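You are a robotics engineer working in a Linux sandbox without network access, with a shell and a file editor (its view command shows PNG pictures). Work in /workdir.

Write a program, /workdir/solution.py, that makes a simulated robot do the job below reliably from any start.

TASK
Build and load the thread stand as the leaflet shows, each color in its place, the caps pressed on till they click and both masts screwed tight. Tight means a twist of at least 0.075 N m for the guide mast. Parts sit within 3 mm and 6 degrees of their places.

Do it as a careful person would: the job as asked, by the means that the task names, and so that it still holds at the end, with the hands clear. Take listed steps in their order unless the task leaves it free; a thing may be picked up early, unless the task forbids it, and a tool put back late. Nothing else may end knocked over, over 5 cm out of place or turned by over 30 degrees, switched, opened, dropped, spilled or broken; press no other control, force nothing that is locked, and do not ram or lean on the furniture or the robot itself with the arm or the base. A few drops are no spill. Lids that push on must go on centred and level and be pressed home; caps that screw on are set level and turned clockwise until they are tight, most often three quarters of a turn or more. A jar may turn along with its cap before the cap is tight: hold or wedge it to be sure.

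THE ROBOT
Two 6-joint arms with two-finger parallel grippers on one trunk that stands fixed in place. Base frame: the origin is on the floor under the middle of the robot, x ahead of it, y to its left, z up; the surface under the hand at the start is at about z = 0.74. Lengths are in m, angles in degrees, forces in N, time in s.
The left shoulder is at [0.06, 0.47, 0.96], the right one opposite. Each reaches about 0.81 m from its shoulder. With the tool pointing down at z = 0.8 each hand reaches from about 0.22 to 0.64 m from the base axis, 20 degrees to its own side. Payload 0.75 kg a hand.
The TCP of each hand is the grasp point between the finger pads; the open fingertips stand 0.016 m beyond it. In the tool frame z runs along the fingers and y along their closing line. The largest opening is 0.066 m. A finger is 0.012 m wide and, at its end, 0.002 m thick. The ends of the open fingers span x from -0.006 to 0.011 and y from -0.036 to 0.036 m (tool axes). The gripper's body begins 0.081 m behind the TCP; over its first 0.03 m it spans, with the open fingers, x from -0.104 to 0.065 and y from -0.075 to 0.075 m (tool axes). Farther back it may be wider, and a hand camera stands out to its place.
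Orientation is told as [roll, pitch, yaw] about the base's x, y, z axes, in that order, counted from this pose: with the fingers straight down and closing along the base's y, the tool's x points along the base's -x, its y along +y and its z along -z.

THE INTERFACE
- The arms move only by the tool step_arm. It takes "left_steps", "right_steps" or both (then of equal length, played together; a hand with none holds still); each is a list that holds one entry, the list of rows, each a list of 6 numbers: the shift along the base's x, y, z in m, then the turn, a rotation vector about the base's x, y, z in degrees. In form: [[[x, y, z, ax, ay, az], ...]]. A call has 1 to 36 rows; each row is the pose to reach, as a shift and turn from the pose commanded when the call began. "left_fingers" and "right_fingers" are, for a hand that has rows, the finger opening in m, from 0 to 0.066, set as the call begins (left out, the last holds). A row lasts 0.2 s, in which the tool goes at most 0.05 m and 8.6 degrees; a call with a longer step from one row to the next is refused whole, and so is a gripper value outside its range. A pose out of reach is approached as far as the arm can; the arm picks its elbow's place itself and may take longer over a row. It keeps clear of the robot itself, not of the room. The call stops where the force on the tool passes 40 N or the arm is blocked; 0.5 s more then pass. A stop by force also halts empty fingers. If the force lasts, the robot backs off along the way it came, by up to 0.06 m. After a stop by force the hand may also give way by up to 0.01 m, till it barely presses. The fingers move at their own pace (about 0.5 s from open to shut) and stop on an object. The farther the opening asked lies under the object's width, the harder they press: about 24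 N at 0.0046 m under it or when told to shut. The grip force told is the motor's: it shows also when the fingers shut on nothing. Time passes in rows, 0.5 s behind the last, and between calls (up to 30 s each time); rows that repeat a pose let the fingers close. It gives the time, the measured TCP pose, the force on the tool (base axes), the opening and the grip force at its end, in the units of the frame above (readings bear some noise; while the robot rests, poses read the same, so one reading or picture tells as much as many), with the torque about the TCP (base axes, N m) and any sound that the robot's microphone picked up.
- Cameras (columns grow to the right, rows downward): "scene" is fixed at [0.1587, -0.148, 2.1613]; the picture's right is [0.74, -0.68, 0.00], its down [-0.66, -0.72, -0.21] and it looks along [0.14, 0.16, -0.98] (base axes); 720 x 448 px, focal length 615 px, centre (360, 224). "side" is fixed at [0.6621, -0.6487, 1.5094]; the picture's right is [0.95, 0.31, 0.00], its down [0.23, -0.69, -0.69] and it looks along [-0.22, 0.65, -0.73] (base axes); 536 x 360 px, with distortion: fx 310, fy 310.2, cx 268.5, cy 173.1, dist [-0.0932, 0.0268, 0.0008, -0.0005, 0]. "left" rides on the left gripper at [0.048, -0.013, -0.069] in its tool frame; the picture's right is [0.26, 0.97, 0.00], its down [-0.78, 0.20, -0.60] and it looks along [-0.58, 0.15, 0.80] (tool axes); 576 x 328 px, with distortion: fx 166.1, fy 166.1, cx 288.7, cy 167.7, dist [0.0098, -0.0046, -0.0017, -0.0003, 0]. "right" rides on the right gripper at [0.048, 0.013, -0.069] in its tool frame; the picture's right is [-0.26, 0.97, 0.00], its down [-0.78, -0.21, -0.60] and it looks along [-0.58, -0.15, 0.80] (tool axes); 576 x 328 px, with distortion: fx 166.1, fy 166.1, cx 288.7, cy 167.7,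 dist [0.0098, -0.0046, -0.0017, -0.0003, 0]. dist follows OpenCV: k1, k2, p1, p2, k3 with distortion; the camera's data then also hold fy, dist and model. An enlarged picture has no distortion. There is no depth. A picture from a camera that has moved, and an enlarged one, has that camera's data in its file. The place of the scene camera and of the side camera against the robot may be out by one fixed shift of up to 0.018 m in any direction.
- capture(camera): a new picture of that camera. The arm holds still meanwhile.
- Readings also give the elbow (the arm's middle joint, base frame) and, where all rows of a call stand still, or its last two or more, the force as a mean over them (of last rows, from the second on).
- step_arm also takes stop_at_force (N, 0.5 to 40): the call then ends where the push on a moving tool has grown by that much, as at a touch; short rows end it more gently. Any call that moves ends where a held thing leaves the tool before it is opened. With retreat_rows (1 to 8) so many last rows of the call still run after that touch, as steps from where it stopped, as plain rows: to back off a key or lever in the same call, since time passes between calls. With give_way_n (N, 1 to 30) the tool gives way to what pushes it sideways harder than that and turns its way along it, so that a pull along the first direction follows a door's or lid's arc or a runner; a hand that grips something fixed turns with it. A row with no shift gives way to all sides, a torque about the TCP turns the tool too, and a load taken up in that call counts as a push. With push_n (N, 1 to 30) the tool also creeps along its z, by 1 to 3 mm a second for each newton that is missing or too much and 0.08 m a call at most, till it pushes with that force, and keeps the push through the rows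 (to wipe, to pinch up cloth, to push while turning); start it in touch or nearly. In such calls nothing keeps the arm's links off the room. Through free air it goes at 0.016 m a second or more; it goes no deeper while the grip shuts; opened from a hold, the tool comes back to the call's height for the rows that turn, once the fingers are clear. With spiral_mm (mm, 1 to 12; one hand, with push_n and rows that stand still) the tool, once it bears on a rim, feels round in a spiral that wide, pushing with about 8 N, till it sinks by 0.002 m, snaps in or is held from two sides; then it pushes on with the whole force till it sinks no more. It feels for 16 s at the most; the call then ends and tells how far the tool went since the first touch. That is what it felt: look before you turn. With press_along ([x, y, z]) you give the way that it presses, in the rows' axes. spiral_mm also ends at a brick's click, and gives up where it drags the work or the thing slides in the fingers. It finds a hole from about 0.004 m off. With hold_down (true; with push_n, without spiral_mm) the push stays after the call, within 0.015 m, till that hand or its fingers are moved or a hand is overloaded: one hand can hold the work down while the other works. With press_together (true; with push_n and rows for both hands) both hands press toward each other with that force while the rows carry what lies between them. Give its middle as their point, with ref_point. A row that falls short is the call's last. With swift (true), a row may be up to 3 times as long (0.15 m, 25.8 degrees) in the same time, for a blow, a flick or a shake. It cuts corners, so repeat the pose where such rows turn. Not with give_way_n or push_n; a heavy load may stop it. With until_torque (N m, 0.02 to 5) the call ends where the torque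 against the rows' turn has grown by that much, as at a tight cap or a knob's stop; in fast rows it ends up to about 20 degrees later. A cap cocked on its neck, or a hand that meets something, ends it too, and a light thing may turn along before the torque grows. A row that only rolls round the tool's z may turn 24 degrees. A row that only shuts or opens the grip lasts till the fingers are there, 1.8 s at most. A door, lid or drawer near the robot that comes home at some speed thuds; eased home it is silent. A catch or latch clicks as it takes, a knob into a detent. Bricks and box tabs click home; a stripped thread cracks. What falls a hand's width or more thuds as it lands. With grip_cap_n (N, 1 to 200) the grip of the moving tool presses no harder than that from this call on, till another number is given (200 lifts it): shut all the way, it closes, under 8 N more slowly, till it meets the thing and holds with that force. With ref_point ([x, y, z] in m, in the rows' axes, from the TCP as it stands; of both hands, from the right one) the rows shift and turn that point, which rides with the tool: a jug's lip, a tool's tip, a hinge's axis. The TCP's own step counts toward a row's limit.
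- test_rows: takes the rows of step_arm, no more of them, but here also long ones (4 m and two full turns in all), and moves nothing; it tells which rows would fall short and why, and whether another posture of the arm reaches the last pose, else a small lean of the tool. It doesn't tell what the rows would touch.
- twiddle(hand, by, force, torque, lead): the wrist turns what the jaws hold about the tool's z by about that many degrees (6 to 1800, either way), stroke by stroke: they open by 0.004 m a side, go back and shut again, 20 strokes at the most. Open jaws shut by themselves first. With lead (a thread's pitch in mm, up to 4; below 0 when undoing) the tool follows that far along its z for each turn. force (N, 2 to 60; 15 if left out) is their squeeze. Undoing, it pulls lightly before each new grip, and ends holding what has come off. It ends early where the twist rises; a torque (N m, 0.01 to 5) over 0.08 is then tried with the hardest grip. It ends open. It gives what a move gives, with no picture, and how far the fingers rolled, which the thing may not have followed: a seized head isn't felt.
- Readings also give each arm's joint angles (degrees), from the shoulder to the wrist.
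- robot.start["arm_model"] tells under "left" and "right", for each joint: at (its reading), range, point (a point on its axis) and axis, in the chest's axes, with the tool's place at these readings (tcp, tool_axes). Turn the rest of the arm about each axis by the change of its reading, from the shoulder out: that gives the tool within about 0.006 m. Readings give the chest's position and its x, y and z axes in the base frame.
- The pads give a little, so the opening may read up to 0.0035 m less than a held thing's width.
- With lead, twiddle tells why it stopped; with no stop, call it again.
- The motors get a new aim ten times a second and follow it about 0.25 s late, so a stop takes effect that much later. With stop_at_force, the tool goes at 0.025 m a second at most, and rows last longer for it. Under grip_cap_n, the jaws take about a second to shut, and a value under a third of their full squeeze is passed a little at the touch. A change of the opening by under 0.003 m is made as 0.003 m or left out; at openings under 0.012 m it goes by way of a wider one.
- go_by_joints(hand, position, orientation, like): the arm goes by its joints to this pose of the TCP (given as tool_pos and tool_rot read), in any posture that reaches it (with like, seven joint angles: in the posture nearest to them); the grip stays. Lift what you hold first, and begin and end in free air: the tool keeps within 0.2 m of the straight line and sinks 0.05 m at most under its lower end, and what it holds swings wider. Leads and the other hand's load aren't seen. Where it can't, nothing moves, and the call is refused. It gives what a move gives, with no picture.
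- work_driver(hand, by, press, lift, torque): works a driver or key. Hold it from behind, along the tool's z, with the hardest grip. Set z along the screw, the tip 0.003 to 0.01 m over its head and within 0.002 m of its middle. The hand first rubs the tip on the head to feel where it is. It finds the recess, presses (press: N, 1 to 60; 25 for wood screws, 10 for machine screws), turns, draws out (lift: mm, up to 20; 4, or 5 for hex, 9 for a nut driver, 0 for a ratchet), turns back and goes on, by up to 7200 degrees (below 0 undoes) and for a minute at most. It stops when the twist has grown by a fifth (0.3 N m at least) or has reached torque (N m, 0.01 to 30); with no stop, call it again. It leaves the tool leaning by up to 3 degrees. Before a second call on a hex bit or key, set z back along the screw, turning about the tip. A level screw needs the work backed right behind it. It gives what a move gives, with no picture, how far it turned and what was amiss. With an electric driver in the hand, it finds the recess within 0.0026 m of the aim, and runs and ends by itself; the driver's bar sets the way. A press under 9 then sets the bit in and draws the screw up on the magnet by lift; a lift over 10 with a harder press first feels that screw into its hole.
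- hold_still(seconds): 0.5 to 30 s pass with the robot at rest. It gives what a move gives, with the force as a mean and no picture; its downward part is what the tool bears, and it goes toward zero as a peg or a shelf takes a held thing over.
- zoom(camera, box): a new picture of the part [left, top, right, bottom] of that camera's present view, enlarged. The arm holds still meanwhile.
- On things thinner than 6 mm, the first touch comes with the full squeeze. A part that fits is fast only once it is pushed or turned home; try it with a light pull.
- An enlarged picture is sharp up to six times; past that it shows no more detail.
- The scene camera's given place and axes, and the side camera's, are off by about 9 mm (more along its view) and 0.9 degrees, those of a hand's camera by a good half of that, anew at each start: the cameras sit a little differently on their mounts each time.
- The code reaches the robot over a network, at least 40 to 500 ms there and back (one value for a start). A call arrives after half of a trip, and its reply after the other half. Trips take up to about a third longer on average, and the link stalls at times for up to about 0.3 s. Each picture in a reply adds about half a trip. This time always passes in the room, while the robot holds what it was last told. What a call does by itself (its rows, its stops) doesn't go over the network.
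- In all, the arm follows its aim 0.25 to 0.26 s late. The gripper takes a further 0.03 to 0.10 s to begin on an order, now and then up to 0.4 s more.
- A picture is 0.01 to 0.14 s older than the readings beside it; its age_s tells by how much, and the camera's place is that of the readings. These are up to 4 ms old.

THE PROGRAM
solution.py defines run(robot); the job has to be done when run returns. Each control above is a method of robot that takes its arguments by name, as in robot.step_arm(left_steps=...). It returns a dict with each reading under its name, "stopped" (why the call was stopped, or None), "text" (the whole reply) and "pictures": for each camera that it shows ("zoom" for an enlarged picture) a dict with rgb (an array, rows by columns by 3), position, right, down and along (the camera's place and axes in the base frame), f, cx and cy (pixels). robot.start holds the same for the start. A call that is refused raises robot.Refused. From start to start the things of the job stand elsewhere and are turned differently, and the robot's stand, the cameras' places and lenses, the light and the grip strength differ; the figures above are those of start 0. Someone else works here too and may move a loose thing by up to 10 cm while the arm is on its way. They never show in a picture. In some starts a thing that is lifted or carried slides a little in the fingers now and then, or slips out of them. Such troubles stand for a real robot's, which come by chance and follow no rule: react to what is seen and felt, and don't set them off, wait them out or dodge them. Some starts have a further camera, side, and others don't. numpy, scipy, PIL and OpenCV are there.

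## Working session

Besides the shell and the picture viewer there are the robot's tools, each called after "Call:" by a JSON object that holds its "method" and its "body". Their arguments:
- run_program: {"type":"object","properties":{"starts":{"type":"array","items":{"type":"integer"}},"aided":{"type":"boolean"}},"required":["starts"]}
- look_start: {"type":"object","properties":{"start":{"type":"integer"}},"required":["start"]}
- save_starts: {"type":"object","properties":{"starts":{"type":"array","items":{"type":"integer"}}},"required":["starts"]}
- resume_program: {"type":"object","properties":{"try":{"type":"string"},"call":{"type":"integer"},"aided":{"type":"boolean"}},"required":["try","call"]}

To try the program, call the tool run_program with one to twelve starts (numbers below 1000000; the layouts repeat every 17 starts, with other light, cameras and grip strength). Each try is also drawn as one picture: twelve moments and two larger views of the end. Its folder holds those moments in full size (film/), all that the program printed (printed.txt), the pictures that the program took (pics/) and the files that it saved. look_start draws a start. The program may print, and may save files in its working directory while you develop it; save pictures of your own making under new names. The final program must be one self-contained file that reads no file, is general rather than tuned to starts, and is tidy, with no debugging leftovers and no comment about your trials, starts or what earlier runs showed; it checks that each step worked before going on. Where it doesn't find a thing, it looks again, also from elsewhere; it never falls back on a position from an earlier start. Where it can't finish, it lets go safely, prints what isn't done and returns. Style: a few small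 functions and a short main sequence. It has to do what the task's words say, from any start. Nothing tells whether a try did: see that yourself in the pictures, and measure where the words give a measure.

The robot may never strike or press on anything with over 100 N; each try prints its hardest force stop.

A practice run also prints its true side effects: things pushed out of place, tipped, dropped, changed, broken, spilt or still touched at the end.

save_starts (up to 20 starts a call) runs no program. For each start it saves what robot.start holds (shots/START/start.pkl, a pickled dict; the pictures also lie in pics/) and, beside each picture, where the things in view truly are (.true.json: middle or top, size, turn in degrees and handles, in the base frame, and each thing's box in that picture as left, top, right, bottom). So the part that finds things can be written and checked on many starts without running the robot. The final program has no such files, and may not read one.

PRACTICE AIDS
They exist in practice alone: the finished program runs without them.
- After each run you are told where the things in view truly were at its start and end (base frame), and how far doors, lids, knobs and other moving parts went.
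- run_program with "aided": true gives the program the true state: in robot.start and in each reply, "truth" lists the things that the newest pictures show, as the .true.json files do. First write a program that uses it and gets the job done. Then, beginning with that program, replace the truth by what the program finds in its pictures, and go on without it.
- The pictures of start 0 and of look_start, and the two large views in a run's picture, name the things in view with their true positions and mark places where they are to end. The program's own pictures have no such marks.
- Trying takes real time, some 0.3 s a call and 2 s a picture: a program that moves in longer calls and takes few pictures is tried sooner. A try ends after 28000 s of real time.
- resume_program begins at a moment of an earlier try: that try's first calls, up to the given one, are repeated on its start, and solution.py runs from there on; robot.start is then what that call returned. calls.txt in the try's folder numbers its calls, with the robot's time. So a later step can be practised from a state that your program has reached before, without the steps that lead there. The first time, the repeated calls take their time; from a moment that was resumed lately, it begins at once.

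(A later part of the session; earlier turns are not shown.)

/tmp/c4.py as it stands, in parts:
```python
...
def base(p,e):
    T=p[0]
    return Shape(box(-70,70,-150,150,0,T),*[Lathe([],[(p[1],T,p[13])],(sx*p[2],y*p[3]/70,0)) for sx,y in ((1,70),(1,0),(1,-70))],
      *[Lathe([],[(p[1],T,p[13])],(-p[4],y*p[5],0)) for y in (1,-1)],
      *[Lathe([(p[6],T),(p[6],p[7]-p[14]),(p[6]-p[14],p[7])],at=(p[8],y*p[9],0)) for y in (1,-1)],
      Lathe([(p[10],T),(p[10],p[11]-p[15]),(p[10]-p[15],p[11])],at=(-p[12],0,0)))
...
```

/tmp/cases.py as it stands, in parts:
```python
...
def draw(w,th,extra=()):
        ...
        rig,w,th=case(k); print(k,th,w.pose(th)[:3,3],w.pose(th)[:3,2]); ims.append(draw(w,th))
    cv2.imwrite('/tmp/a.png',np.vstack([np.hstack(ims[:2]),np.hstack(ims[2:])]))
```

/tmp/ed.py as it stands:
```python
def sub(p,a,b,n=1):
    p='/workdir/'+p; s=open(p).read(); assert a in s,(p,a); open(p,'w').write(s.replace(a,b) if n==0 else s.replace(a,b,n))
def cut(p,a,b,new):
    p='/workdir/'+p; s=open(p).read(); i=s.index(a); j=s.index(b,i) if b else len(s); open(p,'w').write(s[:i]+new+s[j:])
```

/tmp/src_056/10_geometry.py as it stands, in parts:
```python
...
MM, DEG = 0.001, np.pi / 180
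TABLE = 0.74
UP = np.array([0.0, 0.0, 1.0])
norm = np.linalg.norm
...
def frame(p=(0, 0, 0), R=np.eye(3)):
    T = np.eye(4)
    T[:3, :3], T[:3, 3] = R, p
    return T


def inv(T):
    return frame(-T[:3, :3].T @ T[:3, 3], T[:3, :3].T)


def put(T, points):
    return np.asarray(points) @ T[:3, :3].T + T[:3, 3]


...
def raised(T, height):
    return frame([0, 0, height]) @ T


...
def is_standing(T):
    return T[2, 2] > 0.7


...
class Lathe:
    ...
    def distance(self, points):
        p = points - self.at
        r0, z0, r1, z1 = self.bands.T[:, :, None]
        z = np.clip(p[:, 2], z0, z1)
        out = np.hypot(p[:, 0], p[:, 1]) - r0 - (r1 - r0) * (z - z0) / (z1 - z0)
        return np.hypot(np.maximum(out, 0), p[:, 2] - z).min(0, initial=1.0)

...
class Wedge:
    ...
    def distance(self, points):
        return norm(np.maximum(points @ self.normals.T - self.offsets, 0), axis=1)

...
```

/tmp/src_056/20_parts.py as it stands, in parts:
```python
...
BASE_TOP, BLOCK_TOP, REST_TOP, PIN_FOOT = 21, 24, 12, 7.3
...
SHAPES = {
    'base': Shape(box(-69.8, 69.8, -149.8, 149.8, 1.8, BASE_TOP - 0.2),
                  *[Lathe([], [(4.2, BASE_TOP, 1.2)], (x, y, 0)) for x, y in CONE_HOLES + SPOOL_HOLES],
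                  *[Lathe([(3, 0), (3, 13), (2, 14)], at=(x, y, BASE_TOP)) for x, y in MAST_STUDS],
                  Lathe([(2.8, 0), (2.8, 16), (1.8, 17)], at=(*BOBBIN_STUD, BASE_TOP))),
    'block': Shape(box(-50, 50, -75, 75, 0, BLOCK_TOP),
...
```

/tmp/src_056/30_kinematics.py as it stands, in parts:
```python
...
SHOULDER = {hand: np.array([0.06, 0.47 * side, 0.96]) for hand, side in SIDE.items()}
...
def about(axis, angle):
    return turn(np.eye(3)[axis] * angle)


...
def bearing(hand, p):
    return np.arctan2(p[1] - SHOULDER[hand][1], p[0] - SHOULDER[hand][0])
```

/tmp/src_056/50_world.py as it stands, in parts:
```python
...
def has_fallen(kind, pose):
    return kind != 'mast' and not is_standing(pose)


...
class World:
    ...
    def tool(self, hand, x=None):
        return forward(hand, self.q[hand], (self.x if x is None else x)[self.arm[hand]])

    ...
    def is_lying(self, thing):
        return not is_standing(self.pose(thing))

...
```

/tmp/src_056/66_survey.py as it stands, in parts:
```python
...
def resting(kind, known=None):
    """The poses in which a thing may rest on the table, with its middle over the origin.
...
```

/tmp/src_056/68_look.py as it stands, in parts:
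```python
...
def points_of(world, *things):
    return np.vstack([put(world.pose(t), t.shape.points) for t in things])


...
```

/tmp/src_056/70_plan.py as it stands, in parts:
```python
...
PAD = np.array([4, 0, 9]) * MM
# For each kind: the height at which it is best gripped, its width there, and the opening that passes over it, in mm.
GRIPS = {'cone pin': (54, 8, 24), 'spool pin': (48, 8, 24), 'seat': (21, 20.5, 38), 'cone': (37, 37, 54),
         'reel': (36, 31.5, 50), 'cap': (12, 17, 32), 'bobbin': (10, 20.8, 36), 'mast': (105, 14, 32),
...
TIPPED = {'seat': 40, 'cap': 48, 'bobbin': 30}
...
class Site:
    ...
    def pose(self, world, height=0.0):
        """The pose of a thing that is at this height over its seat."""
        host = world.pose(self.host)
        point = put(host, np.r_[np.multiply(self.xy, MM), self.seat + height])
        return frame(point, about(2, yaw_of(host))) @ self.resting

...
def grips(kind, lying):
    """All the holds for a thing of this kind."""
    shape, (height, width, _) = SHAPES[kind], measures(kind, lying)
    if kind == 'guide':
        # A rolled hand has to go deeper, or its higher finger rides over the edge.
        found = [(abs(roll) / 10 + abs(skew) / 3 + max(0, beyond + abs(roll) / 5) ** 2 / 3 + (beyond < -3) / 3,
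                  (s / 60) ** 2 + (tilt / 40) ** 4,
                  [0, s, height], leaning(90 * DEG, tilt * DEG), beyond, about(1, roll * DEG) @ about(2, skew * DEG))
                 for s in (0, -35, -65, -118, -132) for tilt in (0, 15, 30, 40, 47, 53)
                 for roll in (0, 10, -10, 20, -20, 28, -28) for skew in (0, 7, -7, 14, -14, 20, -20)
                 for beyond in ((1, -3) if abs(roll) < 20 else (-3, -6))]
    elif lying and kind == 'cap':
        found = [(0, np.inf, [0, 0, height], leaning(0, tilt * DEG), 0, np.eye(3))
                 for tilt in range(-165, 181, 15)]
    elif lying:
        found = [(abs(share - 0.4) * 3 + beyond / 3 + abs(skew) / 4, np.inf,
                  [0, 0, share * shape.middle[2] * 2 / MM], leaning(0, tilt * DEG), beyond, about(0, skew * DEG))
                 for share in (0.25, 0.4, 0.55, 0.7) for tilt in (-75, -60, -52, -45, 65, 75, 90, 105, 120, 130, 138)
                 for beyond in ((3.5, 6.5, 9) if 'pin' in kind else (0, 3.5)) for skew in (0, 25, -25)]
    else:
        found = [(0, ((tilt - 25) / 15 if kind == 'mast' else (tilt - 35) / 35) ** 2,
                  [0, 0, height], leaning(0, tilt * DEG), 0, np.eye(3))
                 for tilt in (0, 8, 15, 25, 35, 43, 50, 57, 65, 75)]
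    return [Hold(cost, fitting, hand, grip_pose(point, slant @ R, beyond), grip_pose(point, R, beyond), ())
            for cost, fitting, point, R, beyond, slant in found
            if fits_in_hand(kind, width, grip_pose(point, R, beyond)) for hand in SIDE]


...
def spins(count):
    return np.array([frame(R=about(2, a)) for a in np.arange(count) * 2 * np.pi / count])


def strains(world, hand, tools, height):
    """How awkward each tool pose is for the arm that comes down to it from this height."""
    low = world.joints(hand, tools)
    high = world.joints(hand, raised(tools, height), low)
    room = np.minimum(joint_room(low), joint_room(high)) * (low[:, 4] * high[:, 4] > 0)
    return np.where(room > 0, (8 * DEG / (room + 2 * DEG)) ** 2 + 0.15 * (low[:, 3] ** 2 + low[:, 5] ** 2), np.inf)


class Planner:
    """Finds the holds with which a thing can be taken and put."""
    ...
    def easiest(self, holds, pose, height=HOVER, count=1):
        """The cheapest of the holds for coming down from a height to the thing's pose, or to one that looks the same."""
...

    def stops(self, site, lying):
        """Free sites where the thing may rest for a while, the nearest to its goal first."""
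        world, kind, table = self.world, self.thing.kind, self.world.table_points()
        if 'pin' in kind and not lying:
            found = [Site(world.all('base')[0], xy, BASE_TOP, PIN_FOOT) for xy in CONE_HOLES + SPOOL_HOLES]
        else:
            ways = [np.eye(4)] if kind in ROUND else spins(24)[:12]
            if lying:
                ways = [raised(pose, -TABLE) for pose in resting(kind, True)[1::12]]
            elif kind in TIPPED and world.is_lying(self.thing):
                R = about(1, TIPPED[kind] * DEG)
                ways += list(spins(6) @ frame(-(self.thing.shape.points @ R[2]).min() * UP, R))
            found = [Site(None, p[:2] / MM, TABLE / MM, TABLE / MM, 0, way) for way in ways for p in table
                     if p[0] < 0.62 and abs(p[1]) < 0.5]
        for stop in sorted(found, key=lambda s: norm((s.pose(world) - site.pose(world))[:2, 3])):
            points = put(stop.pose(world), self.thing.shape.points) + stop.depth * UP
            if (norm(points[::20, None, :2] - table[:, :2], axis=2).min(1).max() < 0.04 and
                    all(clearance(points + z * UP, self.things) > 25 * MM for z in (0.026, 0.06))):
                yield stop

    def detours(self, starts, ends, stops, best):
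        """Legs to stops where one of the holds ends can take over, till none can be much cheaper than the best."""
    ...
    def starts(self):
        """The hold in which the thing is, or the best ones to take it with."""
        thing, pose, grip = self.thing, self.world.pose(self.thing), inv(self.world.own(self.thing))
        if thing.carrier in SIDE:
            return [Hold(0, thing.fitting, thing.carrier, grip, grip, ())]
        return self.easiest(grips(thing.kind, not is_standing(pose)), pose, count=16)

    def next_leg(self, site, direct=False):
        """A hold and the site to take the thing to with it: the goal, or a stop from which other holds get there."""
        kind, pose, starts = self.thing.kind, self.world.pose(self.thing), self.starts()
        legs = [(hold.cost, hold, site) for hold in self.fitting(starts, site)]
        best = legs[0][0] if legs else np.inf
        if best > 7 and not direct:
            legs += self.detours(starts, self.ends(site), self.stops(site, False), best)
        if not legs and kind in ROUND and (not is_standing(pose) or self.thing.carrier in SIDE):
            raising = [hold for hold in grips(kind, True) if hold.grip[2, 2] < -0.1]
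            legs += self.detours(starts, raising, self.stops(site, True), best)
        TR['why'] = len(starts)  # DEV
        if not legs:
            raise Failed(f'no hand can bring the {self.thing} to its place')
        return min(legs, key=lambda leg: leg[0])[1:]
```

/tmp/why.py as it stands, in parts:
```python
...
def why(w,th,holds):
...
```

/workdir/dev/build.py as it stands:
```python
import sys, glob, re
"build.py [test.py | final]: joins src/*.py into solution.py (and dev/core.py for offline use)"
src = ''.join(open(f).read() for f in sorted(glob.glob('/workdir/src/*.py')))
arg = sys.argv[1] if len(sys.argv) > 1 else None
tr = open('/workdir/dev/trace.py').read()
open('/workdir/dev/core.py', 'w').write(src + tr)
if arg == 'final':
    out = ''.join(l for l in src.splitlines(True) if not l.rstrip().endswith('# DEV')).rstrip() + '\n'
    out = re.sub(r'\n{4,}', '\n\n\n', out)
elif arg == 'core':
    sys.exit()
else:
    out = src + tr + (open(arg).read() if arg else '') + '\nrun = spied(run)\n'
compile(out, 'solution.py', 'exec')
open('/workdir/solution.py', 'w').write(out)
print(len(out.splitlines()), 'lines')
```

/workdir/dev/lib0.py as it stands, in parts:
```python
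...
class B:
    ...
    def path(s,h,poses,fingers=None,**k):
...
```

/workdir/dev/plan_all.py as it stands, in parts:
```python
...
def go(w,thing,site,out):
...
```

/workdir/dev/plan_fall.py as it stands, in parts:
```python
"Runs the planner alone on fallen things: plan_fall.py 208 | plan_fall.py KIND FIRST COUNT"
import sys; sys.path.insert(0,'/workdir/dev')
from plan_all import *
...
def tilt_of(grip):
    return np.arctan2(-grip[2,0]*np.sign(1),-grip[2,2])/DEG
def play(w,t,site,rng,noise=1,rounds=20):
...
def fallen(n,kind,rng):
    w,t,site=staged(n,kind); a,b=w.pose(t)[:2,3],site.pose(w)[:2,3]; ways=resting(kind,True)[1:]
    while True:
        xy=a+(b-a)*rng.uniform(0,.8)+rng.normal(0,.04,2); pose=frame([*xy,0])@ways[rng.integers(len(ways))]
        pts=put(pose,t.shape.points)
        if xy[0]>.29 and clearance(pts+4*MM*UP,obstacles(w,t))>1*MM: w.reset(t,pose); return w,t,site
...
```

```bash
cd /workdir; export OMP_NUM_THREADS=1 OPENBLAS_NUM_THREADS=1; python - <<'E'
exec(open('/tmp/ed.py').read())
f='src/70_plan.py'
sub(f,'''def strains(world, hand, tools, height):''','''def tipped(kind):
    """The pose over the origin in which a thing that is set up again may be let go."""
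    R = about(1, TIPPED.get(kind, 0) * DEG)
    return frame(-(SHAPES[kind].points @ R[2]).min() * UP, R)


def strains(world, hand, tools, height):''')
sub(f,'''                ways = [raised(pose, -TABLE) for pose in resting(kind, True)[1::12]]
            elif kind in TIPPED and world.is_lying(self.thing):
                R = about(1, TIPPED[kind] * DEG)
                ways += list(spins(6) @ frame(-(self.thing.shape.points @ R[2]).min() * UP, R))
''','''                ways = spins(8) @ raised(resting(kind, True)[-1], -TABLE)
            elif kind in TIPPED and world.is_lying(self.thing):
                ways += list(spins(6) @ tipped(kind))
''')
sub(f,'''    def stops(self, site, lying):''','''    def raising(self):
        """The holds with which a lying thing can be set up, with the hand well off the table or, for a pin, the base."""
        kind = self.thing.kind
        ways, ground = tipped(kind) @ spins(2), (2 + (BASE_TOP - PIN_FOOT) * ('pin' in kind)) * MM
        return [hold for hold in grips(kind, True)
                if any(tool[2, 2] < -0.1 and put(tool, self.corners)[:, 2].min() > ground for tool in ways @ hold.squared)]

    def stops(self, site, lying):''')
sub(f,'''        return self.easiest(grips(thing.kind, not is_standing(pose)), pose, count=16)
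''','''        found = self.easiest(grips(thing.kind, not is_standing(pose)), pose, count=16)
        return found + self.easiest(self.raising(), pose, count=8) if has_fallen(thing.kind, pose) else found
''')
sub(f,'''            raising = [hold for hold in grips(kind, True) if hold.grip[2, 2] < -0.1]
            legs += self.detours(starts, raising, self.stops(site, True), best)
''','''            legs += self.detours(starts, self.raising(), self.stops(site, True), best)
''')
E
python dev/build.py core; python - <<'E'
import sys; sys.path.insert(0,'/workdir/dev')
from plan_fall import *
from collections import Counter
for k in ('cone','reel','seat','bobbin','cap','cone pin','spool pin','mast'):
    w,t,s=fallen(0,k,np.random.default_rng(0)); t0=time.time(); r=Planner(w,t).raising()
    print(k,len(r),'%.2fs'%(time.time()-t0),sorted({(round(tilt_of(h.squared)),round(put(h.squared,PAD)[2]/MM)) for h in r if h.cost<1.1}))
E
( timeout 20 python dev/plan_fall.py 208; for k in cone bobbin "cone pin"; do timeout 40 python dev/plan_fall.py "$k" 0 10; done ) > /tmp/b1.txt 2>&1 &
( for k in reel cap "spool pin" seat; do timeout 40 python dev/plan_fall.py "$k" 0 10; done > /tmp/b2.txt 2>&1 ) & wait; cat /tmp/b1.txt /tmp/b2.txt
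```

```text
cone 48 0.07s [(65, 28), (65, 39), (65, 49), (75, 49)]
reel 24 0.06s [(65, 28), (65, 35)]
seat 240 0.05s [(-75, 18), (-75, 22), (-60, 13), (-60, 18), (-60, 22), (-52, 8), (-52, 18), (-52, 22), (-45, 8), (-45, 18), (-45, 22), (65, 13), (65, 18), (65, 22), (75, 13), (75, 18), (75, 22), (90, 18), (90, 22), (105, 22)]
bobbin 162 0.05s [(-60, 8), (-52, 8), (-45, 6), (-45, 8), (65, 6), (65, 8), (75, 6), (75, 8)]
cap 24 0.01s [(-75, 2), (-60, 1), (-45, 1), (-30, 2), (-15, 1), (0, 1), (30, 1), (45, 1), (60, 1), (75, 2), (90, 2), (105, 1)]
cone pin 78 0.08s []
spool pin 48 0.08s []
mast 168 0.06s [(-60, 122), (-52, 96), (-52, 122), (-45, 70), (-45, 96), (-45, 122), (65, 44), (65, 70), (65, 96), (65, 122), (75, 44), (75, 70), (75, 96), (75, 122)]
ok ['L65@28:stand9', 'hL65@28:stand0', 'L25@37:goal1', 'hL25@37:goal0']
ok ['L65@28:stand9', 'hL62@28:stand0', 'L25@37:goal1', 'hL26@37:goal0']
ok ['L65@28:stand9', 'hL53@28:stand0', 'L25@37:goal1', 'hL22@37:goal0']
cone 0 ok [0.35 0.35] 2s L65@28:stand1 hL64@27:stand0 L35@37:goal1 hL36@36:goal1
cone 1 ok [0.58 0.04] 2s L65@28:stand3 hL64@28:stand1 R15@37:goal1 hR15@37:goal1
cone 2 ok [0.45 0.29] 4s L65@28:stand7 hL66@27:stand1 R25@37:goal1 hR27@36:goal0
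cone 3 ok [0.31 0.12] 3s L75@50:stand7 hL72@49:stand0 R25@37:goal1 hR25@37:goal0
cone 4 ok [0.45 0.18] 2s L65@28:stand2 hL65@26:stand0 L25@37:goal1 hL26@37:goal0
cone 5 ok [0.51 0.18] 2s L75@39:stand2 hL76@38:stand1 R15@37:goal1 hR13@36:goal1
cone 6 FAIL [0.66 0.1 ] 1s starts 0
cone 7 ok [0.44 0.25] 2s L75@39:stand2 hL75@38:stand0 R25@37:goal1 hR28@36:goal0
cone 8 ok [ 0.31 -0.19] 5s R75@39:stand2 hR77@36:lie1 R65@28:stand1 hR69@29:stand0 R15@37:goal1 hR14@36:goal1
cone 9 ok [0.48 0.29] 2s L75@39:stand2 hL78@39:stand1 R25@37:goal1 hR31@35:goal1
bobbin 0 ok [ 0.43 -0.17] 25s R75@6:tip11 hR72@6:tip1 L15@10:goal1 hL15@11:goal1
bobbin 1 ok [ 0.44 -0.31] 4s R65@5:tip2 hR65@5:tip1 R15@10:goal1 hR15@11:goal1
bobbin 2 ok [ 0.53 -0.21] 6s R65@10:tip10 hR67@11:tip1 L15@10:goal1 hL13@10:goal1
cone pin 0 ok [ 0.43 -0.31] 4s R105@21:lie5 hR104@20:lie0 R75@37:stand3 hR76@37:stand0 R25@54:goal1 hR26@53:goal0
cone pin 1 FAIL [ 0.57 -0.34] 1s starts 0
cone pin 2 ok [ 0.57 -0.11] 2s R75@65:stand6 hR75@63:stand0 R35@54:goal0 hR37@54:goal0
cone pin 3 ok [ 0.44 -0.44] 2s R65@39:stand3 hR66@40:stand0 R25@54:goal0 hR26@53:goal0
cone pin 4 ok [ 0.55 -0.19] 2s R65@39:stand4 hR65@39:stand1 L25@54:goal0 hL27@55:goal0
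cone pin 5 ok [ 0.57 -0.23] 2s R90@63:stand6 hR90@61:stand1 R15@54:goal1 hR12@55:goal0
cone pin 6 ok [ 0.53 -0.43] 2s R90@63:stand3 hR93@62:stand1 R25@54:goal0 hR22@54:goal0
cone pin 7 ok [ 0.63 -0.05] 2s R-52@69:stand6 hR-50@68:stand1 R25@54:goal0 hR24@55:goal0
cone pin 8 ok [ 0.59 -0.3 ] 2s R65@26:stand5 hR63@27:stand0 R15@54:goal1 hR16@54:goal0
cone pin 9 ok [ 0.57 -0.41] 2s R-45@69:stand16 hR-49@70:stand1 R25@54:goal0 hR26@55:goal0
reel 0 ok [0.47 0.27] 2s L65@28:stand2 hL67@28:stand0 L25@36:goal1 hL24@34:goal0
reel 1 ok [0.38 0.01] 6s L65@28:stand11 hL65@28:stand1 R15@36:goal1 hR15@37:goal1
reel 2 ok [0.3  0.15] 5s L65@28:stand8 hL67@29:stand0 R25@36:goal0 hR23@36:goal0
reel 3 ok [0.32 0.05] 2s L65@28:stand2 hL66@29:stand1 R15@36:goal1 hR16@35:goal1
reel 4 ok [0.55 0.2 ] 2s L65@28:stand2 hL65@26:stand0 L25@36:goal1 hL26@36:goal0
reel 5 ok [0.61 0.19] 7s L130@20:lie2 hL131@18:lie1 R65@28:stand2 hR65@28:stand1 R15@36:goal1 hR15@36:goal1
reel 6 ok [0.59 0.1 ] 8s L105@19:lie4 hL103@20:lie1 R65@28:stand2 hR65@29:stand0 R15@36:goal1 hR11@36:goal1
spool pin 0 ok [ 0.42 -0.11] 2s R65@46:stand5 hR62@46:stand0 R25@48:goal0 hR25@49:goal0
spool pin 1 ok [ 0.43 -0.31] 2s R65@33:stand3 hR64@33:stand0 R15@48:goal1 hR18@49:goal0
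spool pin 2 ok [ 0.36 -0.21] 2s R65@46:stand11 hR64@47:stand0 R25@48:goal0 hR23@48:goal0
spool pin 3 ok [ 0.36 -0.33] 2s R75@43:stand4 hR74@43:stand0 R25@48:goal1 hR23@48:goal0
spool pin 4 ok [ 0.55 -0.11] 6s R120@26:lie5 hR118@26:lie1 L65@32:stand3 hL63@33:stand1 L25@48:goal1 hL27@47:goal1
spool pin 5 ok [ 0.38 -0.34] 2s R75@55:stand10 hR72@55:stand0 R15@48:goal1 hR14@48:goal0
spool pin 6 ok [ 0.36 -0.39] 6s R90@19:lie5 hR91@19:lie0 R65@43:stand3 hR64@45:stand0 R15@48:goal1 hR20@47:goal1
spool pin 7 ok [ 0.45 -0.16] 3s R65@57:stand6 hR66@58:stand0 R25@48:goal0 hR22@48:goal0
spool pin 8 ok [ 0.37 -0.42] 2s R65@46:stand11 hR67@43:stand0 R15@48:goal1 hR19@49:goal0
spool pin 9 FAIL [ 0.41 -0.23] 1s starts 0
seat 0 ok [0.31 0.08] 3s R-60@13:tip2 hR-61@12:tip1 R25@21:goal1 hR26@21:goal1
seat 1 ok [ 0.37 -0.12] 5s R105@22:tip2 hR104@22:tip0 R15@21:goal1 hR18@22:goal1
seat 2 ok [0.43 0.36] 7s L105@22:tip3 hL106@22:tip2 R25@21:goal1 hR27@20:goal1
seat 3 ok [0.35 0.21] 7s L90@18:tip3 hL89@17:tip2 R15@21:goal1 hR13@21:goal1
seat 4 ok [ 0.32 -0.13] 5s L-75@18:tip4 hL-71@18:tip1 L15@21:goal1 hL14@19:goal1
seat 5 ok [0.4  0.12] 4s R-75@18:tip3 hR-74@19:tip1 R15@21:goal1 hR15@20:goal1
seat 6 ok [0.56 0.04] 5s L90@18:tip7 hL93@16:tip1 R15@21:goal1 hR12@21:goal1
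```

```bash
cd /workdir; export OMP_NUM_THREADS=1 OPENBLAS_NUM_THREADS=1; python - <<'E'
exec(open('/tmp/ed.py').read())
f='src/70_plan.py'
sub(f,'''        """The holds with which a lying thing can be set up, with the hand well off the table or, for a pin, the base."""''',
'''        """The square holds with which a lying thing can be set up, with the hand off the table or, for a pin, the base."""''')
sub(f,'''        return [hold for hold in grips(kind, True)
                if any(''','''        return [hold for hold in grips(kind, True) if np.allclose(hold.grip, hold.squared) and
                any(''')
E
python dev/build.py core
( timeout 30 python dev/plan_fall.py 208; for k in cone "cone pin" bobbin; do timeout 70 python dev/plan_fall.py "$k" 0 20; done ) > /tmp/b1.txt 2>&1 &
( for k in reel "spool pin" cap; do timeout 80 python dev/plan_fall.py "$k" 0 20; done > /tmp/b2.txt 2>&1 ) & wait; cat /tmp/b1.txt /tmp/b2.txt | sed 's/ [LR][0-9]*@[0-9]*:goal.*//'
```

```text
ok ['L-75@28:lie1', 'hL-75@28:lie1', 'L65@28:stand1', 'hL65@28:stand0', 'L25@37:goal1', 'hL25@37:goal0']
ok ['L-75@28:lie1', 'hL-78@28:lie0', 'L65@28:stand1', 'hL66@28:stand0', 'L25@37:goal1', 'hL26@36:goal0']
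ok ['L-75@28:lie1', 'hL-87@28:lie0', 'L65@28:stand2', 'hL62@28:stand0', 'L25@37:goal1', 'hL25@38:goal0']
cone 0 ok [0.35 0.35] 2s L65@28:stand1 hL64@27:stand0
cone 1 ok [0.58 0.04] 2s L65@28:stand3 hL64@28:stand1
cone 2 ok [0.45 0.29] 7s L-75@28:lie2 hL-74@28:lie1 L65@28:stand2 hL67@27:stand1
cone 3 ok [0.31 0.12] 3s L75@50:stand7 hL72@49:stand0
cone 4 ok [0.45 0.18] 2s L65@28:stand2 hL65@26:stand0
cone 5 ok [0.51 0.18] 2s L75@39:stand2 hL76@38:stand1
cone 6 FAIL [0.66 0.1 ] 1s starts 0
cone 7 ok [0.44 0.25] 2s L75@39:stand2 hL75@38:stand0
cone 8 ok [ 0.31 -0.19] 5s R75@39:stand2 hR77@36:lie1 R65@28:stand1 hR69@29:stand0
cone 9 ok [0.48 0.29] 2s L75@39:stand2 hL78@39:stand1
cone 10 ok [0.44 0.28] 2s L65@28:stand1 hL63@29:stand0
cone 11 ok [0.55 0.29] 2s L75@39:stand2 hL75@38:stand0
cone 12 ok [ 0.36 -0.02] 1s R65@28:stand2 hR65@27:stand0
cone 13 ok [0.55 0.44] 1s L75@49:stand2 hL76@49:stand0
cone 14 FAIL [ 0.63 -0.11] 1s starts 0
cone 15 ok [0.47 0.15] 2s L65@28:stand1 hL64@29:stand0
cone 16 ok [0.32 0.13] 2s L75@39:stand2 hL74@38:stand0
cone 17 ok [0.42 0.32] 2s L65@28:stand1 hL59@27:stand1
cone 18 ok [0.61 0.1 ] 2s L65@28:stand2 hL68@29:stand1
cone 19 ok [0.44 0.25] 2s L65@28:stand2 hL63@28:stand1
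cone pin 0 ok [ 0.43 -0.31] 4s R105@21:lie5 hR104@20:lie0 R75@37:stand3 hR76@37:stand0
cone pin 1 FAIL [ 0.57 -0.34] 1s starts 0
cone pin 2 ok [ 0.57 -0.11] 2s R75@65:stand6 hR75@63:stand0
cone pin 3 ok [ 0.44 -0.44] 2s R65@39:stand3 hR66@40:stand0
cone pin 4 ok [ 0.55 -0.19] 2s R65@39:stand4 hR65@39:stand1
cone pin 5 ok [ 0.57 -0.23] 2s R90@63:stand6 hR90@61:stand1
cone pin 6 ok [ 0.53 -0.43] 2s R90@63:stand3 hR93@62:stand1
cone pin 7 ok [ 0.63 -0.05] 2s R-52@69:stand6 hR-50@68:stand1
cone pin 8 ok [ 0.59 -0.3 ] 2s R65@26:stand5 hR63@27:stand0
cone pin 9 ok [ 0.57 -0.41] 4s R-75@25:lie6 hR-79@26:lie1 R65@51:stand2 hR66@52:stand0
cone pin 10 FAIL [ 0.41 -0.22] 1s starts 0
cone pin 11 ok [ 0.47 -0.29] 2s R75@65:stand4 hR75@65:stand0
cone pin 12 ok [ 0.57 -0.23] 3s R90@36:lie4 hR89@36:lie1 R65@51:stand3 hR63@50:stand0
cone pin 13 ok [ 0.52 -0.24] 1s R65@39:stand4 hR64@39:stand1
cone pin 14 ok [ 0.55 -0.57] 2s R75@38:stand3 hR75@38:stand0
cone pin 15 ok [ 0.53 -0.25] 2s R75@51:stand5 hR74@52:stand1
cone pin 16 ok [ 0.55 -0.3 ] 2s R90@63:stand6 hR89@65:stand1
cone pin 17 ok [ 0.57 -0.21] 3s R120@18:lie9 hR126@18:lie1 R75@37:stand3 hR76@37:stand0
cone pin 18 FAIL [ 0.45 -0.25] 1s starts 0
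cone pin 19 ok [ 0.5  -0.13] 4s R105@61:lie7 hR107@59:lie1 R65@51:stand2 hR58@51:stand1
bobbin 0 ok [ 0.43 -0.17] 49s R-75@6:lie5 hR-78@6:lie0 L75@5:tip2 hL75@5:tip1
bobbin 1 ok [ 0.44 -0.31] 4s R65@5:tip2 hR65@5:tip1
bobbin 2 ok [ 0.53 -0.21] 6s R65@10:tip10 hR67@11:tip1
bobbin 3 ok [ 0.31 -0.42] 4s R75@5:tip2 hR76@5:tip1
bobbin 4 ok [ 0.6  -0.14] 5s R-60@6:tip3 hR-59@6:tip1
reel 0 ok [0.47 0.27] 2s L65@28:stand2 hL67@28:stand0
reel 1 ok [0.38 0.01] 8s L-60@20:lie1 hL-60@20:lie0 R65@28:stand2 hR65@28:stand0
reel 2 ok [0.3  0.15] 8s L90@20:lie1 hL92@22:lie1 L65@28:stand1 hL63@28:stand0
reel 3 ok [0.32 0.05] 2s L65@28:stand2 hL66@29:stand1
reel 4 ok [0.55 0.2 ] 2s L65@28:stand2 hL65@26:stand0
reel 5 ok [0.61 0.19] 7s L130@20:lie2 hL131@18:lie1 R65@28:stand2 hR65@28:stand1
reel 6 ok [0.59 0.1 ] 8s L105@19:lie4 hL103@20:lie1 R65@28:stand2 hR65@29:stand0
reel 7 ok [0.59 0.06] 9s L-60@29:lie12 hL-57@30:lie1 L65@28:stand2 hL63@28:stand0
reel 8 ok [0.56 0.06] 2s L65@35:stand4 hL63@36:stand1
reel 9 ok [0.42 0.4 ] 2s L65@28:stand1 hL68@28:stand2
reel 10 ok [0.57 0.11] 2s L65@28:stand2 hL65@27:stand0
reel 11 ok [0.65 0.35] 2s L65@28:stand3 hL65@27:stand0
reel 12 ok [0.38 0.28] 2s L65@28:stand1 hL62@29:stand0
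reel 13 ok [0.42 0.04] 4s L65@28:stand4 hL65@29:stand0
reel 14 ok [0.63 0.09] 2s L65@35:stand4 hL66@35:stand1
reel 15 ok [0.38 0.12] 7s L-75@20:lie1 hL-76@19:lie0 L65@28:stand2 hL66@27:stand0
reel 16 ok [0.53 0.13] 7s L130@20:lie3 hL129@21:lie2 R65@28:stand2 hR68@28:stand0
reel 17 ok [0.45 0.39] 2s L65@28:stand1 hL59@27:stand0
spool pin 0 ok [ 0.42 -0.11] 2s R65@46:stand5 hR62@46:stand0
spool pin 1 ok [ 0.43 -0.31] 2s R65@33:stand3 hR64@33:stand0
spool pin 2 ok [ 0.36 -0.21] 4s R90@30:lie2 hR89@32:lie1 R65@43:stand2 hR63@43:stand0
spool pin 3 ok [ 0.36 -0.33] 2s R75@43:stand4 hR74@43:stand0
spool pin 4 ok [ 0.55 -0.11] 6s R120@26:lie5 hR118@26:lie1 L65@32:stand3 hL63@33:stand1
spool pin 5 ok [ 0.38 -0.34] 4s R90@19:lie4 hR87@19:lie0 R75@43:stand2 hR74@42:stand0
spool pin 6 ok [ 0.36 -0.39] 5s R90@19:lie5 hR91@19:lie0 R65@43:stand3 hR64@45:stand0
spool pin 7 ok [ 0.45 -0.16] 2s R65@57:stand6 hR66@58:stand0
spool pin 8 ok [ 0.37 -0.42] 3s R90@30:lie2 hR92@28:lie0 R65@32:stand2 hR69@33:stand0
spool pin 9 FAIL [ 0.41 -0.23] 1s starts 0
spool pin 10 ok [ 0.35 -0.15] 2s R65@33:stand3 hR65@34:stand0
spool pin 11 ok [ 0.48 -0.19] 2s R65@45:stand4 hR62@45:stand0
spool pin 12 ok [ 0.42 -0.21] 2s R-45@46:stand4 hR-45@48:stand1
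spool pin 13 FAIL [ 0.43 -0.12] 1s starts 0
spool pin 14 ok [ 0.43 -0.34] 4s R90@19:lie3 hR91@19:lie0 R65@32:stand2 hR72@35:stand0
spool pin 15 ok [ 0.4  -0.24] 2s R65@56:stand5 hR66@58:stand0
spool pin 16 FAIL [ 0.49 -0.29] 1s starts 0
spool pin 17 ok [ 0.35 -0.15] 4s R90@30:lie2 hR90@31:lie0 L65@32:stand3 hL63@32:stand0
spool pin 18 ok [ 0.39 -0.23] 2s R75@43:stand3 hR76@45:stand0
spool pin 19 ok [ 0.38 -0.22] 2s R65@33:stand3 hR62@32:stand0
cap 0 ok [ 0.6 -0.2] 43s R-135@1:lie2 hR-136@3:lie0 R-75@2:tip2 hR-74@1:tip1
```

```bash
cd /workdir; export OMP_NUM_THREADS=1 OPENBLAS_NUM_THREADS=1; cat > /tmp/pf.py <<'E'
import sys; sys.path.insert(0,'/workdir/dev'); sys.path.insert(0,'/tmp')
from plan_fall import *
from cases import draw
from why import why
ims=[]
for k,seed in (('cone pin',1),('cone pin',10),('cone pin',18),('spool pin',9),('spool pin',13),('spool pin',16),('cone',6),('cone',14),('seat',9)):
    w,t,s=fallen(seed%17,k,np.random.default_rng(seed)); im=draw(w,t)[60:360,60:460].copy(); cv2.putText(im,f'{k} {seed}',(5,15),0,.5,(0,0,0)); ims.append(im)
    print(k,seed,end=' '); why(w,t,grips(k,True))
cv2.imwrite('/tmp/a.png',np.vstack([np.hstack(ims[i:i+3]) for i in (0,3,6)]))
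E
timeout 200 python /tmp/pf.py | cut -c1-330
```

```text
cone pin 1 [('reach', 1584), ('table', 990), ('block', 562), ('block spool pin', 17), ('base block', 14), ('base block cone pin', 1)]
[(np.float64(0.0), 'right', 13.7, ['block']), (np.float64(0.0), 'right', 12.9, ['block']), (np.float64(0.0), 'right', 12.9, ['block']), (np.float64(0.0), 'right', 12.5, ['block'])]
cone pin 10 [('reach', 1721), ('table', 849), ('base', 451), ('base block', 145), ('base guide', 2)]
[(np.float64(0.0), 'right', 20.2, ['base']), (np.float64(0.0), 'right', 18.6, ['base']), (np.float64(0.0), 'right', 14.6, ['base']), (np.float64(0.0), 'right', 13.9, ['base'])]
cone pin 18 [('reach', 1781), ('table', 808), ('block', 468), ('base block', 97), ('block mast', 10), ('block spool pin', 3), ('base', 1)]
[(np.float64(1.0612433397844903), 'right', 6.2, ['block']), (np.float64(0.4972820065938799), 'right', 11.1, ['base', 'block']), (np.float64(0.0), 'right', 23.3, ['block']), (np.float64(0.0), 'right', 22.1, ['block'])]
spool pin 9 [('reach', 1600), ('table', 894), ('base block', 601), ('base block cone', 53), ('base block cone cone pin', 8), ('base', 5), ('base block cone guide', 2), ('base block bobbin', 2), ('base block cone cone pin seat', 1)]
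[(np.float64(0.0), 'right', 16.5, ['base', 'block', 'cone', 'cone pin']), (np.float64(0.0), 'right', 13.3, ['base', 'block']), (np.float64(0.0), 'right', 13.2, ['base', 'block', 'cone', 'cone pin']), (np.float64(0.0), 'right', 13.2, ['base', 'block', 'cone'])]
spool pin 13 [('reach', 1450), ('table', 995), ('base', 664), ('base block', 27), ('base mast', 17), ('base block mast', 15)]
[(np.float64(0.7646640639392965), 'right', 11.1, ['base']), (np.float64(0.7646640639392965), 'left', 11.3, ['base']), (np.float64(0.18756277019325862), 'right', 11.0, ['base']), (np.float64(0.1875627701931476), 'left', 12.2, ['base'])]
spool pin 16 [('reach', 2018), ('table', 633), ('base', 424), ('base cone', 40), ('base cone cone pin', 27), ('base block', 21), ('base cap', 4), ('base mast', 1)]
[(np.float64(0.2371185176108584), 'right', 11.0, ['base', 'block']), (np.float64(0.0), 'right', 21.5, ['base']), (np.float64(0.0), 'right', 20.2, ['base']), (np.float64(0.0), 'right', 19.5, ['base'])]
cone 6 [('reach', 1706), ('table', 320), ('reel', 14)]
[(np.float64(0.0), 'left', 19.0, ['reel']), (np.float64(0.0), 'left', 18.8, ['reel']), (np.float64(0.0), 'left', 15.4, ['reel']), (np.float64(0.0), 'left', 14.6, ['reel'])]
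cone 14 [('reach', 1173), ('table', 710), ('base cone', 109), ('base', 39), ('cone', 8), ('base cone cone pin', 1)]
[(np.float64(0.1653856876667227), 'right', 10.7, ['base']), (np.float64(0.0), 'right', 17.3, ['base', 'cone']), (np.float64(0.0), 'right', 15.3, ['base', 'cone']), (np.float64(0.0), 'right', 14.7, ['base'])]
seat 9 [('reach', 960)]
[]
```

View /tmp/a.png

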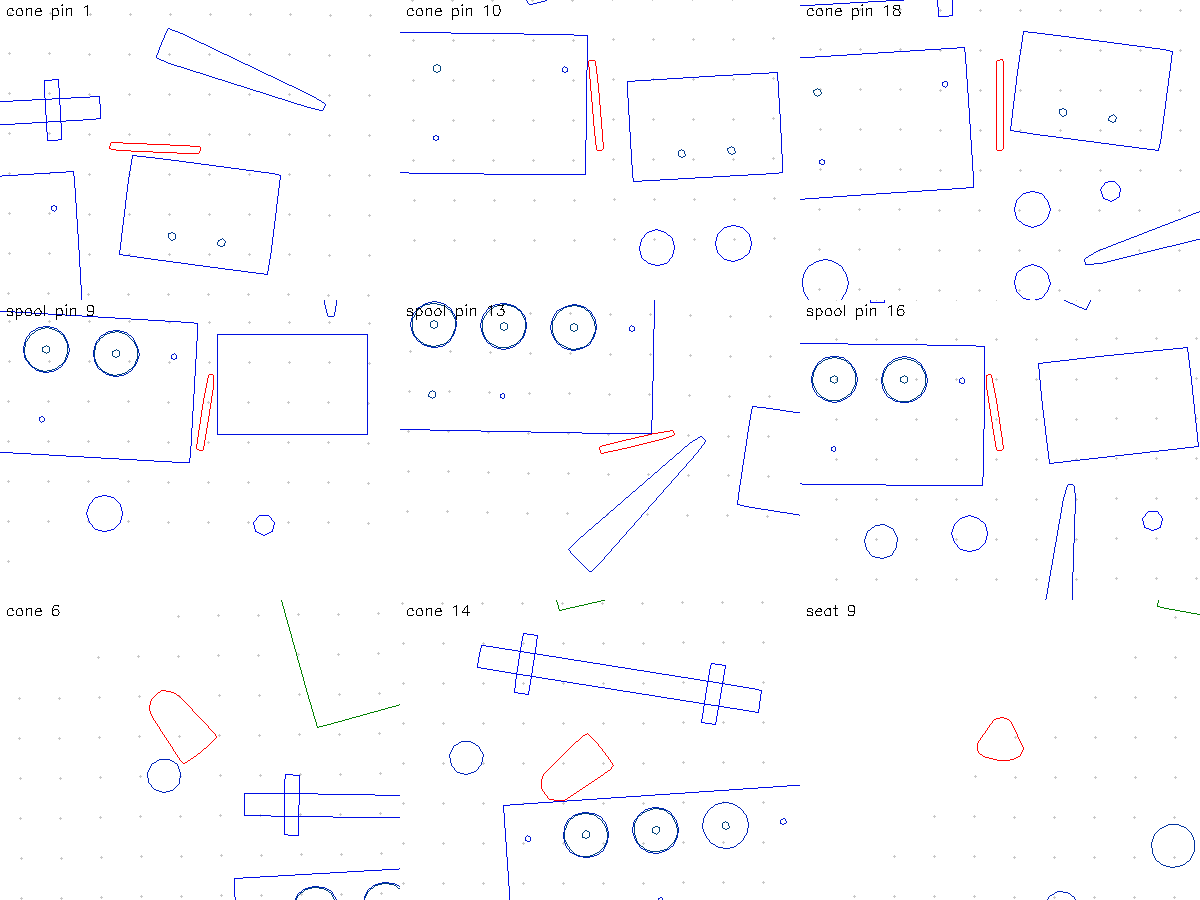

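```bash
cd /workdir; export OMP_NUM_THREADS=1 OPENBLAS_NUM_THREADS=1; python - <<'E'
exec(open('/tmp/ed.py').read())
f='src/70_plan.py'
sub(f,'''                 for share in (0.25, 0.4, 0.55, 0.7) for tilt in (-75, -60, -52, -45, 65, 75, 90, 105, 120, 130, 138)
''','''                 for share in (0.25, 0.4, 0.55, 0.7) + (0.08, 0.83) * ('pin' in kind)
                 for tilt in (-75, -60, -52, -45, 65, 75, 90, 105, 120, 130, 138)
''')
E
python dev/build.py core
cat > /tmp/pg.py <<'E'
import sys; sys.path.insert(0,'/workdir/dev')
from plan_fall import *
for k,seed in (('cone pin',1),('cone pin',10),('cone pin',18),('spool pin',9),('spool pin',13),('spool pin',16)):
    rng=np.random.default_rng(seed); w,t,s=fallen(seed%17,k,rng); print(k,seed,*play(w,t,s,rng,1,8),flush=True)
for k in ('cone pin','spool pin'):
  for seed in (0,2,3,4,5,6,7,8):
    rng=np.random.default_rng(seed); w,t,s=fallen(seed%17,k,rng); print(k,seed,*play(w,t,s,rng,1,8),flush=True)
E
timeout 100 python /tmp/pg.py > /tmp/b1.txt 2>&1 &
( timeout 90 python dev/plan_fall.py cap 1 6 > /tmp/b2.txt 2>&1 ) & wait; cat /tmp/b1.txt /tmp/b2.txt | cut -c1-200
```

```text
cone pin 1 ok ['R65@79:stand12', 'hR66@77:stand0', 'R25@54:goal0', 'hR27@55:goal0']
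cone pin 10 FAIL ['starts 0']
cone pin 18 ok ['R90@75:stand9', 'hR90@76:stand1', 'R25@54:goal0', 'hR23@54:goal0']
spool pin 9 FAIL ['starts 0']
spool pin 13 ok ['R65@67:stand11', 'hR60@67:stand0', 'R25@48:goal0', 'hR29@50:goal0']
spool pin 16 ok ['R90@6:lie11', 'hR89@8:lie0', 'R65@32:stand2', 'hR68@32:stand1', 'R15@48:goal1', 'hR17@46:goal0']
cone pin 0 ok ['R75@76:stand6', 'hR74@75:stand0', 'R35@54:goal0', 'hR36@53:goal0']
cone pin 2 ok ['R75@76:stand5', 'hR75@75:stand0', 'R35@54:goal0', 'hR37@54:goal0']
cone pin 3 ok ['R65@39:stand3', 'hR66@40:stand0', 'R25@54:goal0', 'hR26@53:goal0']
cone pin 4 ok ['R65@39:stand4', 'hR65@39:stand1', 'L25@54:goal0', 'hL27@55:goal0']
cone pin 5 ok ['R90@75:stand5', 'hR90@73:stand1', 'R15@54:goal1', 'hR12@55:goal0']
cone pin 6 ok ['R90@63:stand3', 'hR93@62:stand1', 'R25@54:goal0', 'hR22@54:goal0']
cone pin 7 ok ['R-52@69:stand6', 'hR-50@68:stand1', 'R25@54:goal0', 'hR24@55:goal0']
cone pin 8 ok ['R-75@24:lie4', 'hR-77@25:lie0', 'R65@51:stand3', 'hR66@52:stand0', 'R25@54:goal0', 'hR25@54:goal0']
spool pin 0 ok ['R65@46:stand5', 'hR62@46:stand0', 'R25@48:goal0', 'hR25@49:goal0']
spool pin 2 ok ['R90@30:lie2', 'hR89@32:lie1', 'R65@43:stand2', 'hR63@43:stand0', 'R25@48:goal0', 'hR25@47:goal0']
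spool pin 3 ok ['R75@43:stand4', 'hR74@43:stand0', 'R25@48:goal1', 'hR23@48:goal0']
spool pin 4 ok ['R120@26:lie5', 'hR118@26:lie1', 'L65@32:stand3', 'hL63@33:stand1', 'L25@48:goal1', 'hL27@47:goal1']
spool pin 5 ok ['R90@63:stand4', 'hR87@63:stand0', 'R15@48:goal1', 'hR14@48:goal0']
spool pin 6 ok ['R90@6:lie5', 'hR91@6:lie0', 'R65@43:stand3', 'hR64@45:stand0', 'R15@48:goal1', 'hR20@47:goal1']
spool pin 7 ok ['R65@66:stand5', 'hR66@67:stand0', 'R25@48:goal0', 'hR22@48:goal0']
spool pin 8 ok ['R90@30:lie2', 'hR92@28:lie0', 'R65@32:stand2', 'hR69@33:stand0', 'R15@48:goal1', 'hR14@47:goal0']
cap 1 ok [ 0.37 -0.27] 55s R-135@1:lie1 hR-135@1:lie0 R-75@2:tip1 hR-75@2:tip1 R15@12:goal1 hR18@12:goal1
cap 2 FAIL [ 0.34 -0.1 ] 1s starts 0
```

```bash
cd /workdir; export OMP_NUM_THREADS=1 OPENBLAS_NUM_THREADS=1; python - <<'E'
exec(open('/tmp/ed.py').read())
f='src/70_plan.py'
sub(f,'''        found = [(abs(share - 0.4) * 3 + beyond / 3 + abs(skew) / 4, np.inf,
''','''        # A pin that lies beside something may be free only at an end.
        ends = (0.09, 0.82) if 'pin' in kind else ()
        found = [(abs(share - 0.4) * 3 + 4 * (share in ends) + beyond / 3 + abs(skew) / 4, np.inf,
''')
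sub(f,'''                 for share in (0.25, 0.4, 0.55, 0.7) + (0.08, 0.83) * ('pin' in kind)
                 for tilt in (-75, -60, -52, -45, 65, 75, 90, 105, 120, 130, 138)
''','''                 for share in (0.25, 0.4, 0.55, 0.7, *ends) for tilt in (-75, -60, -52, -45, 65, 75, 90, 105, 120, 130, 138)
''')
E
python dev/build.py core
cat > /tmp/ph.py <<'E'
import sys; sys.path.insert(0,'/workdir/dev')
from plan_fall import *
for k in sys.argv[1:]:
    bad=[];N=40
    for seed in range(N):
        w,t,s=fallen(seed%17,k,np.random.default_rng(seed)); P=Planner(w,t); p=w.pose(t)
        if not P.easiest(grips(k,True),p):
            near=min((t.shape.distance(put(inv(p),points_of(w,o))).min(),o.kind) for o in w.things if o is not t)
            P.things=P.things[-1:]; free=bool(P.easiest(grips(k,True),p)); hand='left' if p[1,3]>0 else 'right'
            head=(np.arctan2(p[1,2],p[0,2])-bearing(hand,p[:3,3]))/DEG
            bad.append('%d:%s'%(seed,'%s %.0f'%(near[1],near[0]/MM) if free else 'REACH r%.2f h%.0f'%(norm((p[:3,3]-SHOULDER[hand])[:2]),(head+180)%360-180)))
    print(k,len(bad),'/',N,'axis %.0f'%(np.arccos(p[2,2])/DEG),bad,flush=True)
E
timeout 120 python /tmp/ph.py seat cap cone > /tmp/b1.txt 2>&1 &
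( timeout 120 python /tmp/ph.py bobbin reel "cone pin" > /tmp/b2.txt 2>&1 ) & wait; cat /tmp/b1.txt /tmp/b2.txt
```

```text
seat 2 / 40 axis 117 ['9:REACH r0.56 h5', '31:base 4']
cap 7 / 40 axis 134 ['2:mast 7', '8:guide 4', '11:REACH r0.68 h47', '16:base 9', '17:REACH r0.65 h-79', '26:base 9', '36:mast 4']
cone 3 / 40 axis 96 ['6:reel 8', '14:base 2', '23:REACH r0.75 h96']
bobbin 3 / 40 axis 90 ['22:mast 5', '26:base 4', '38:base 12']
reel 2 / 40 axis 90 ['24:base 15', '31:rests 23']
cone pin 2 / 40 axis 90 ['10:base 2', '32:block 4']
```

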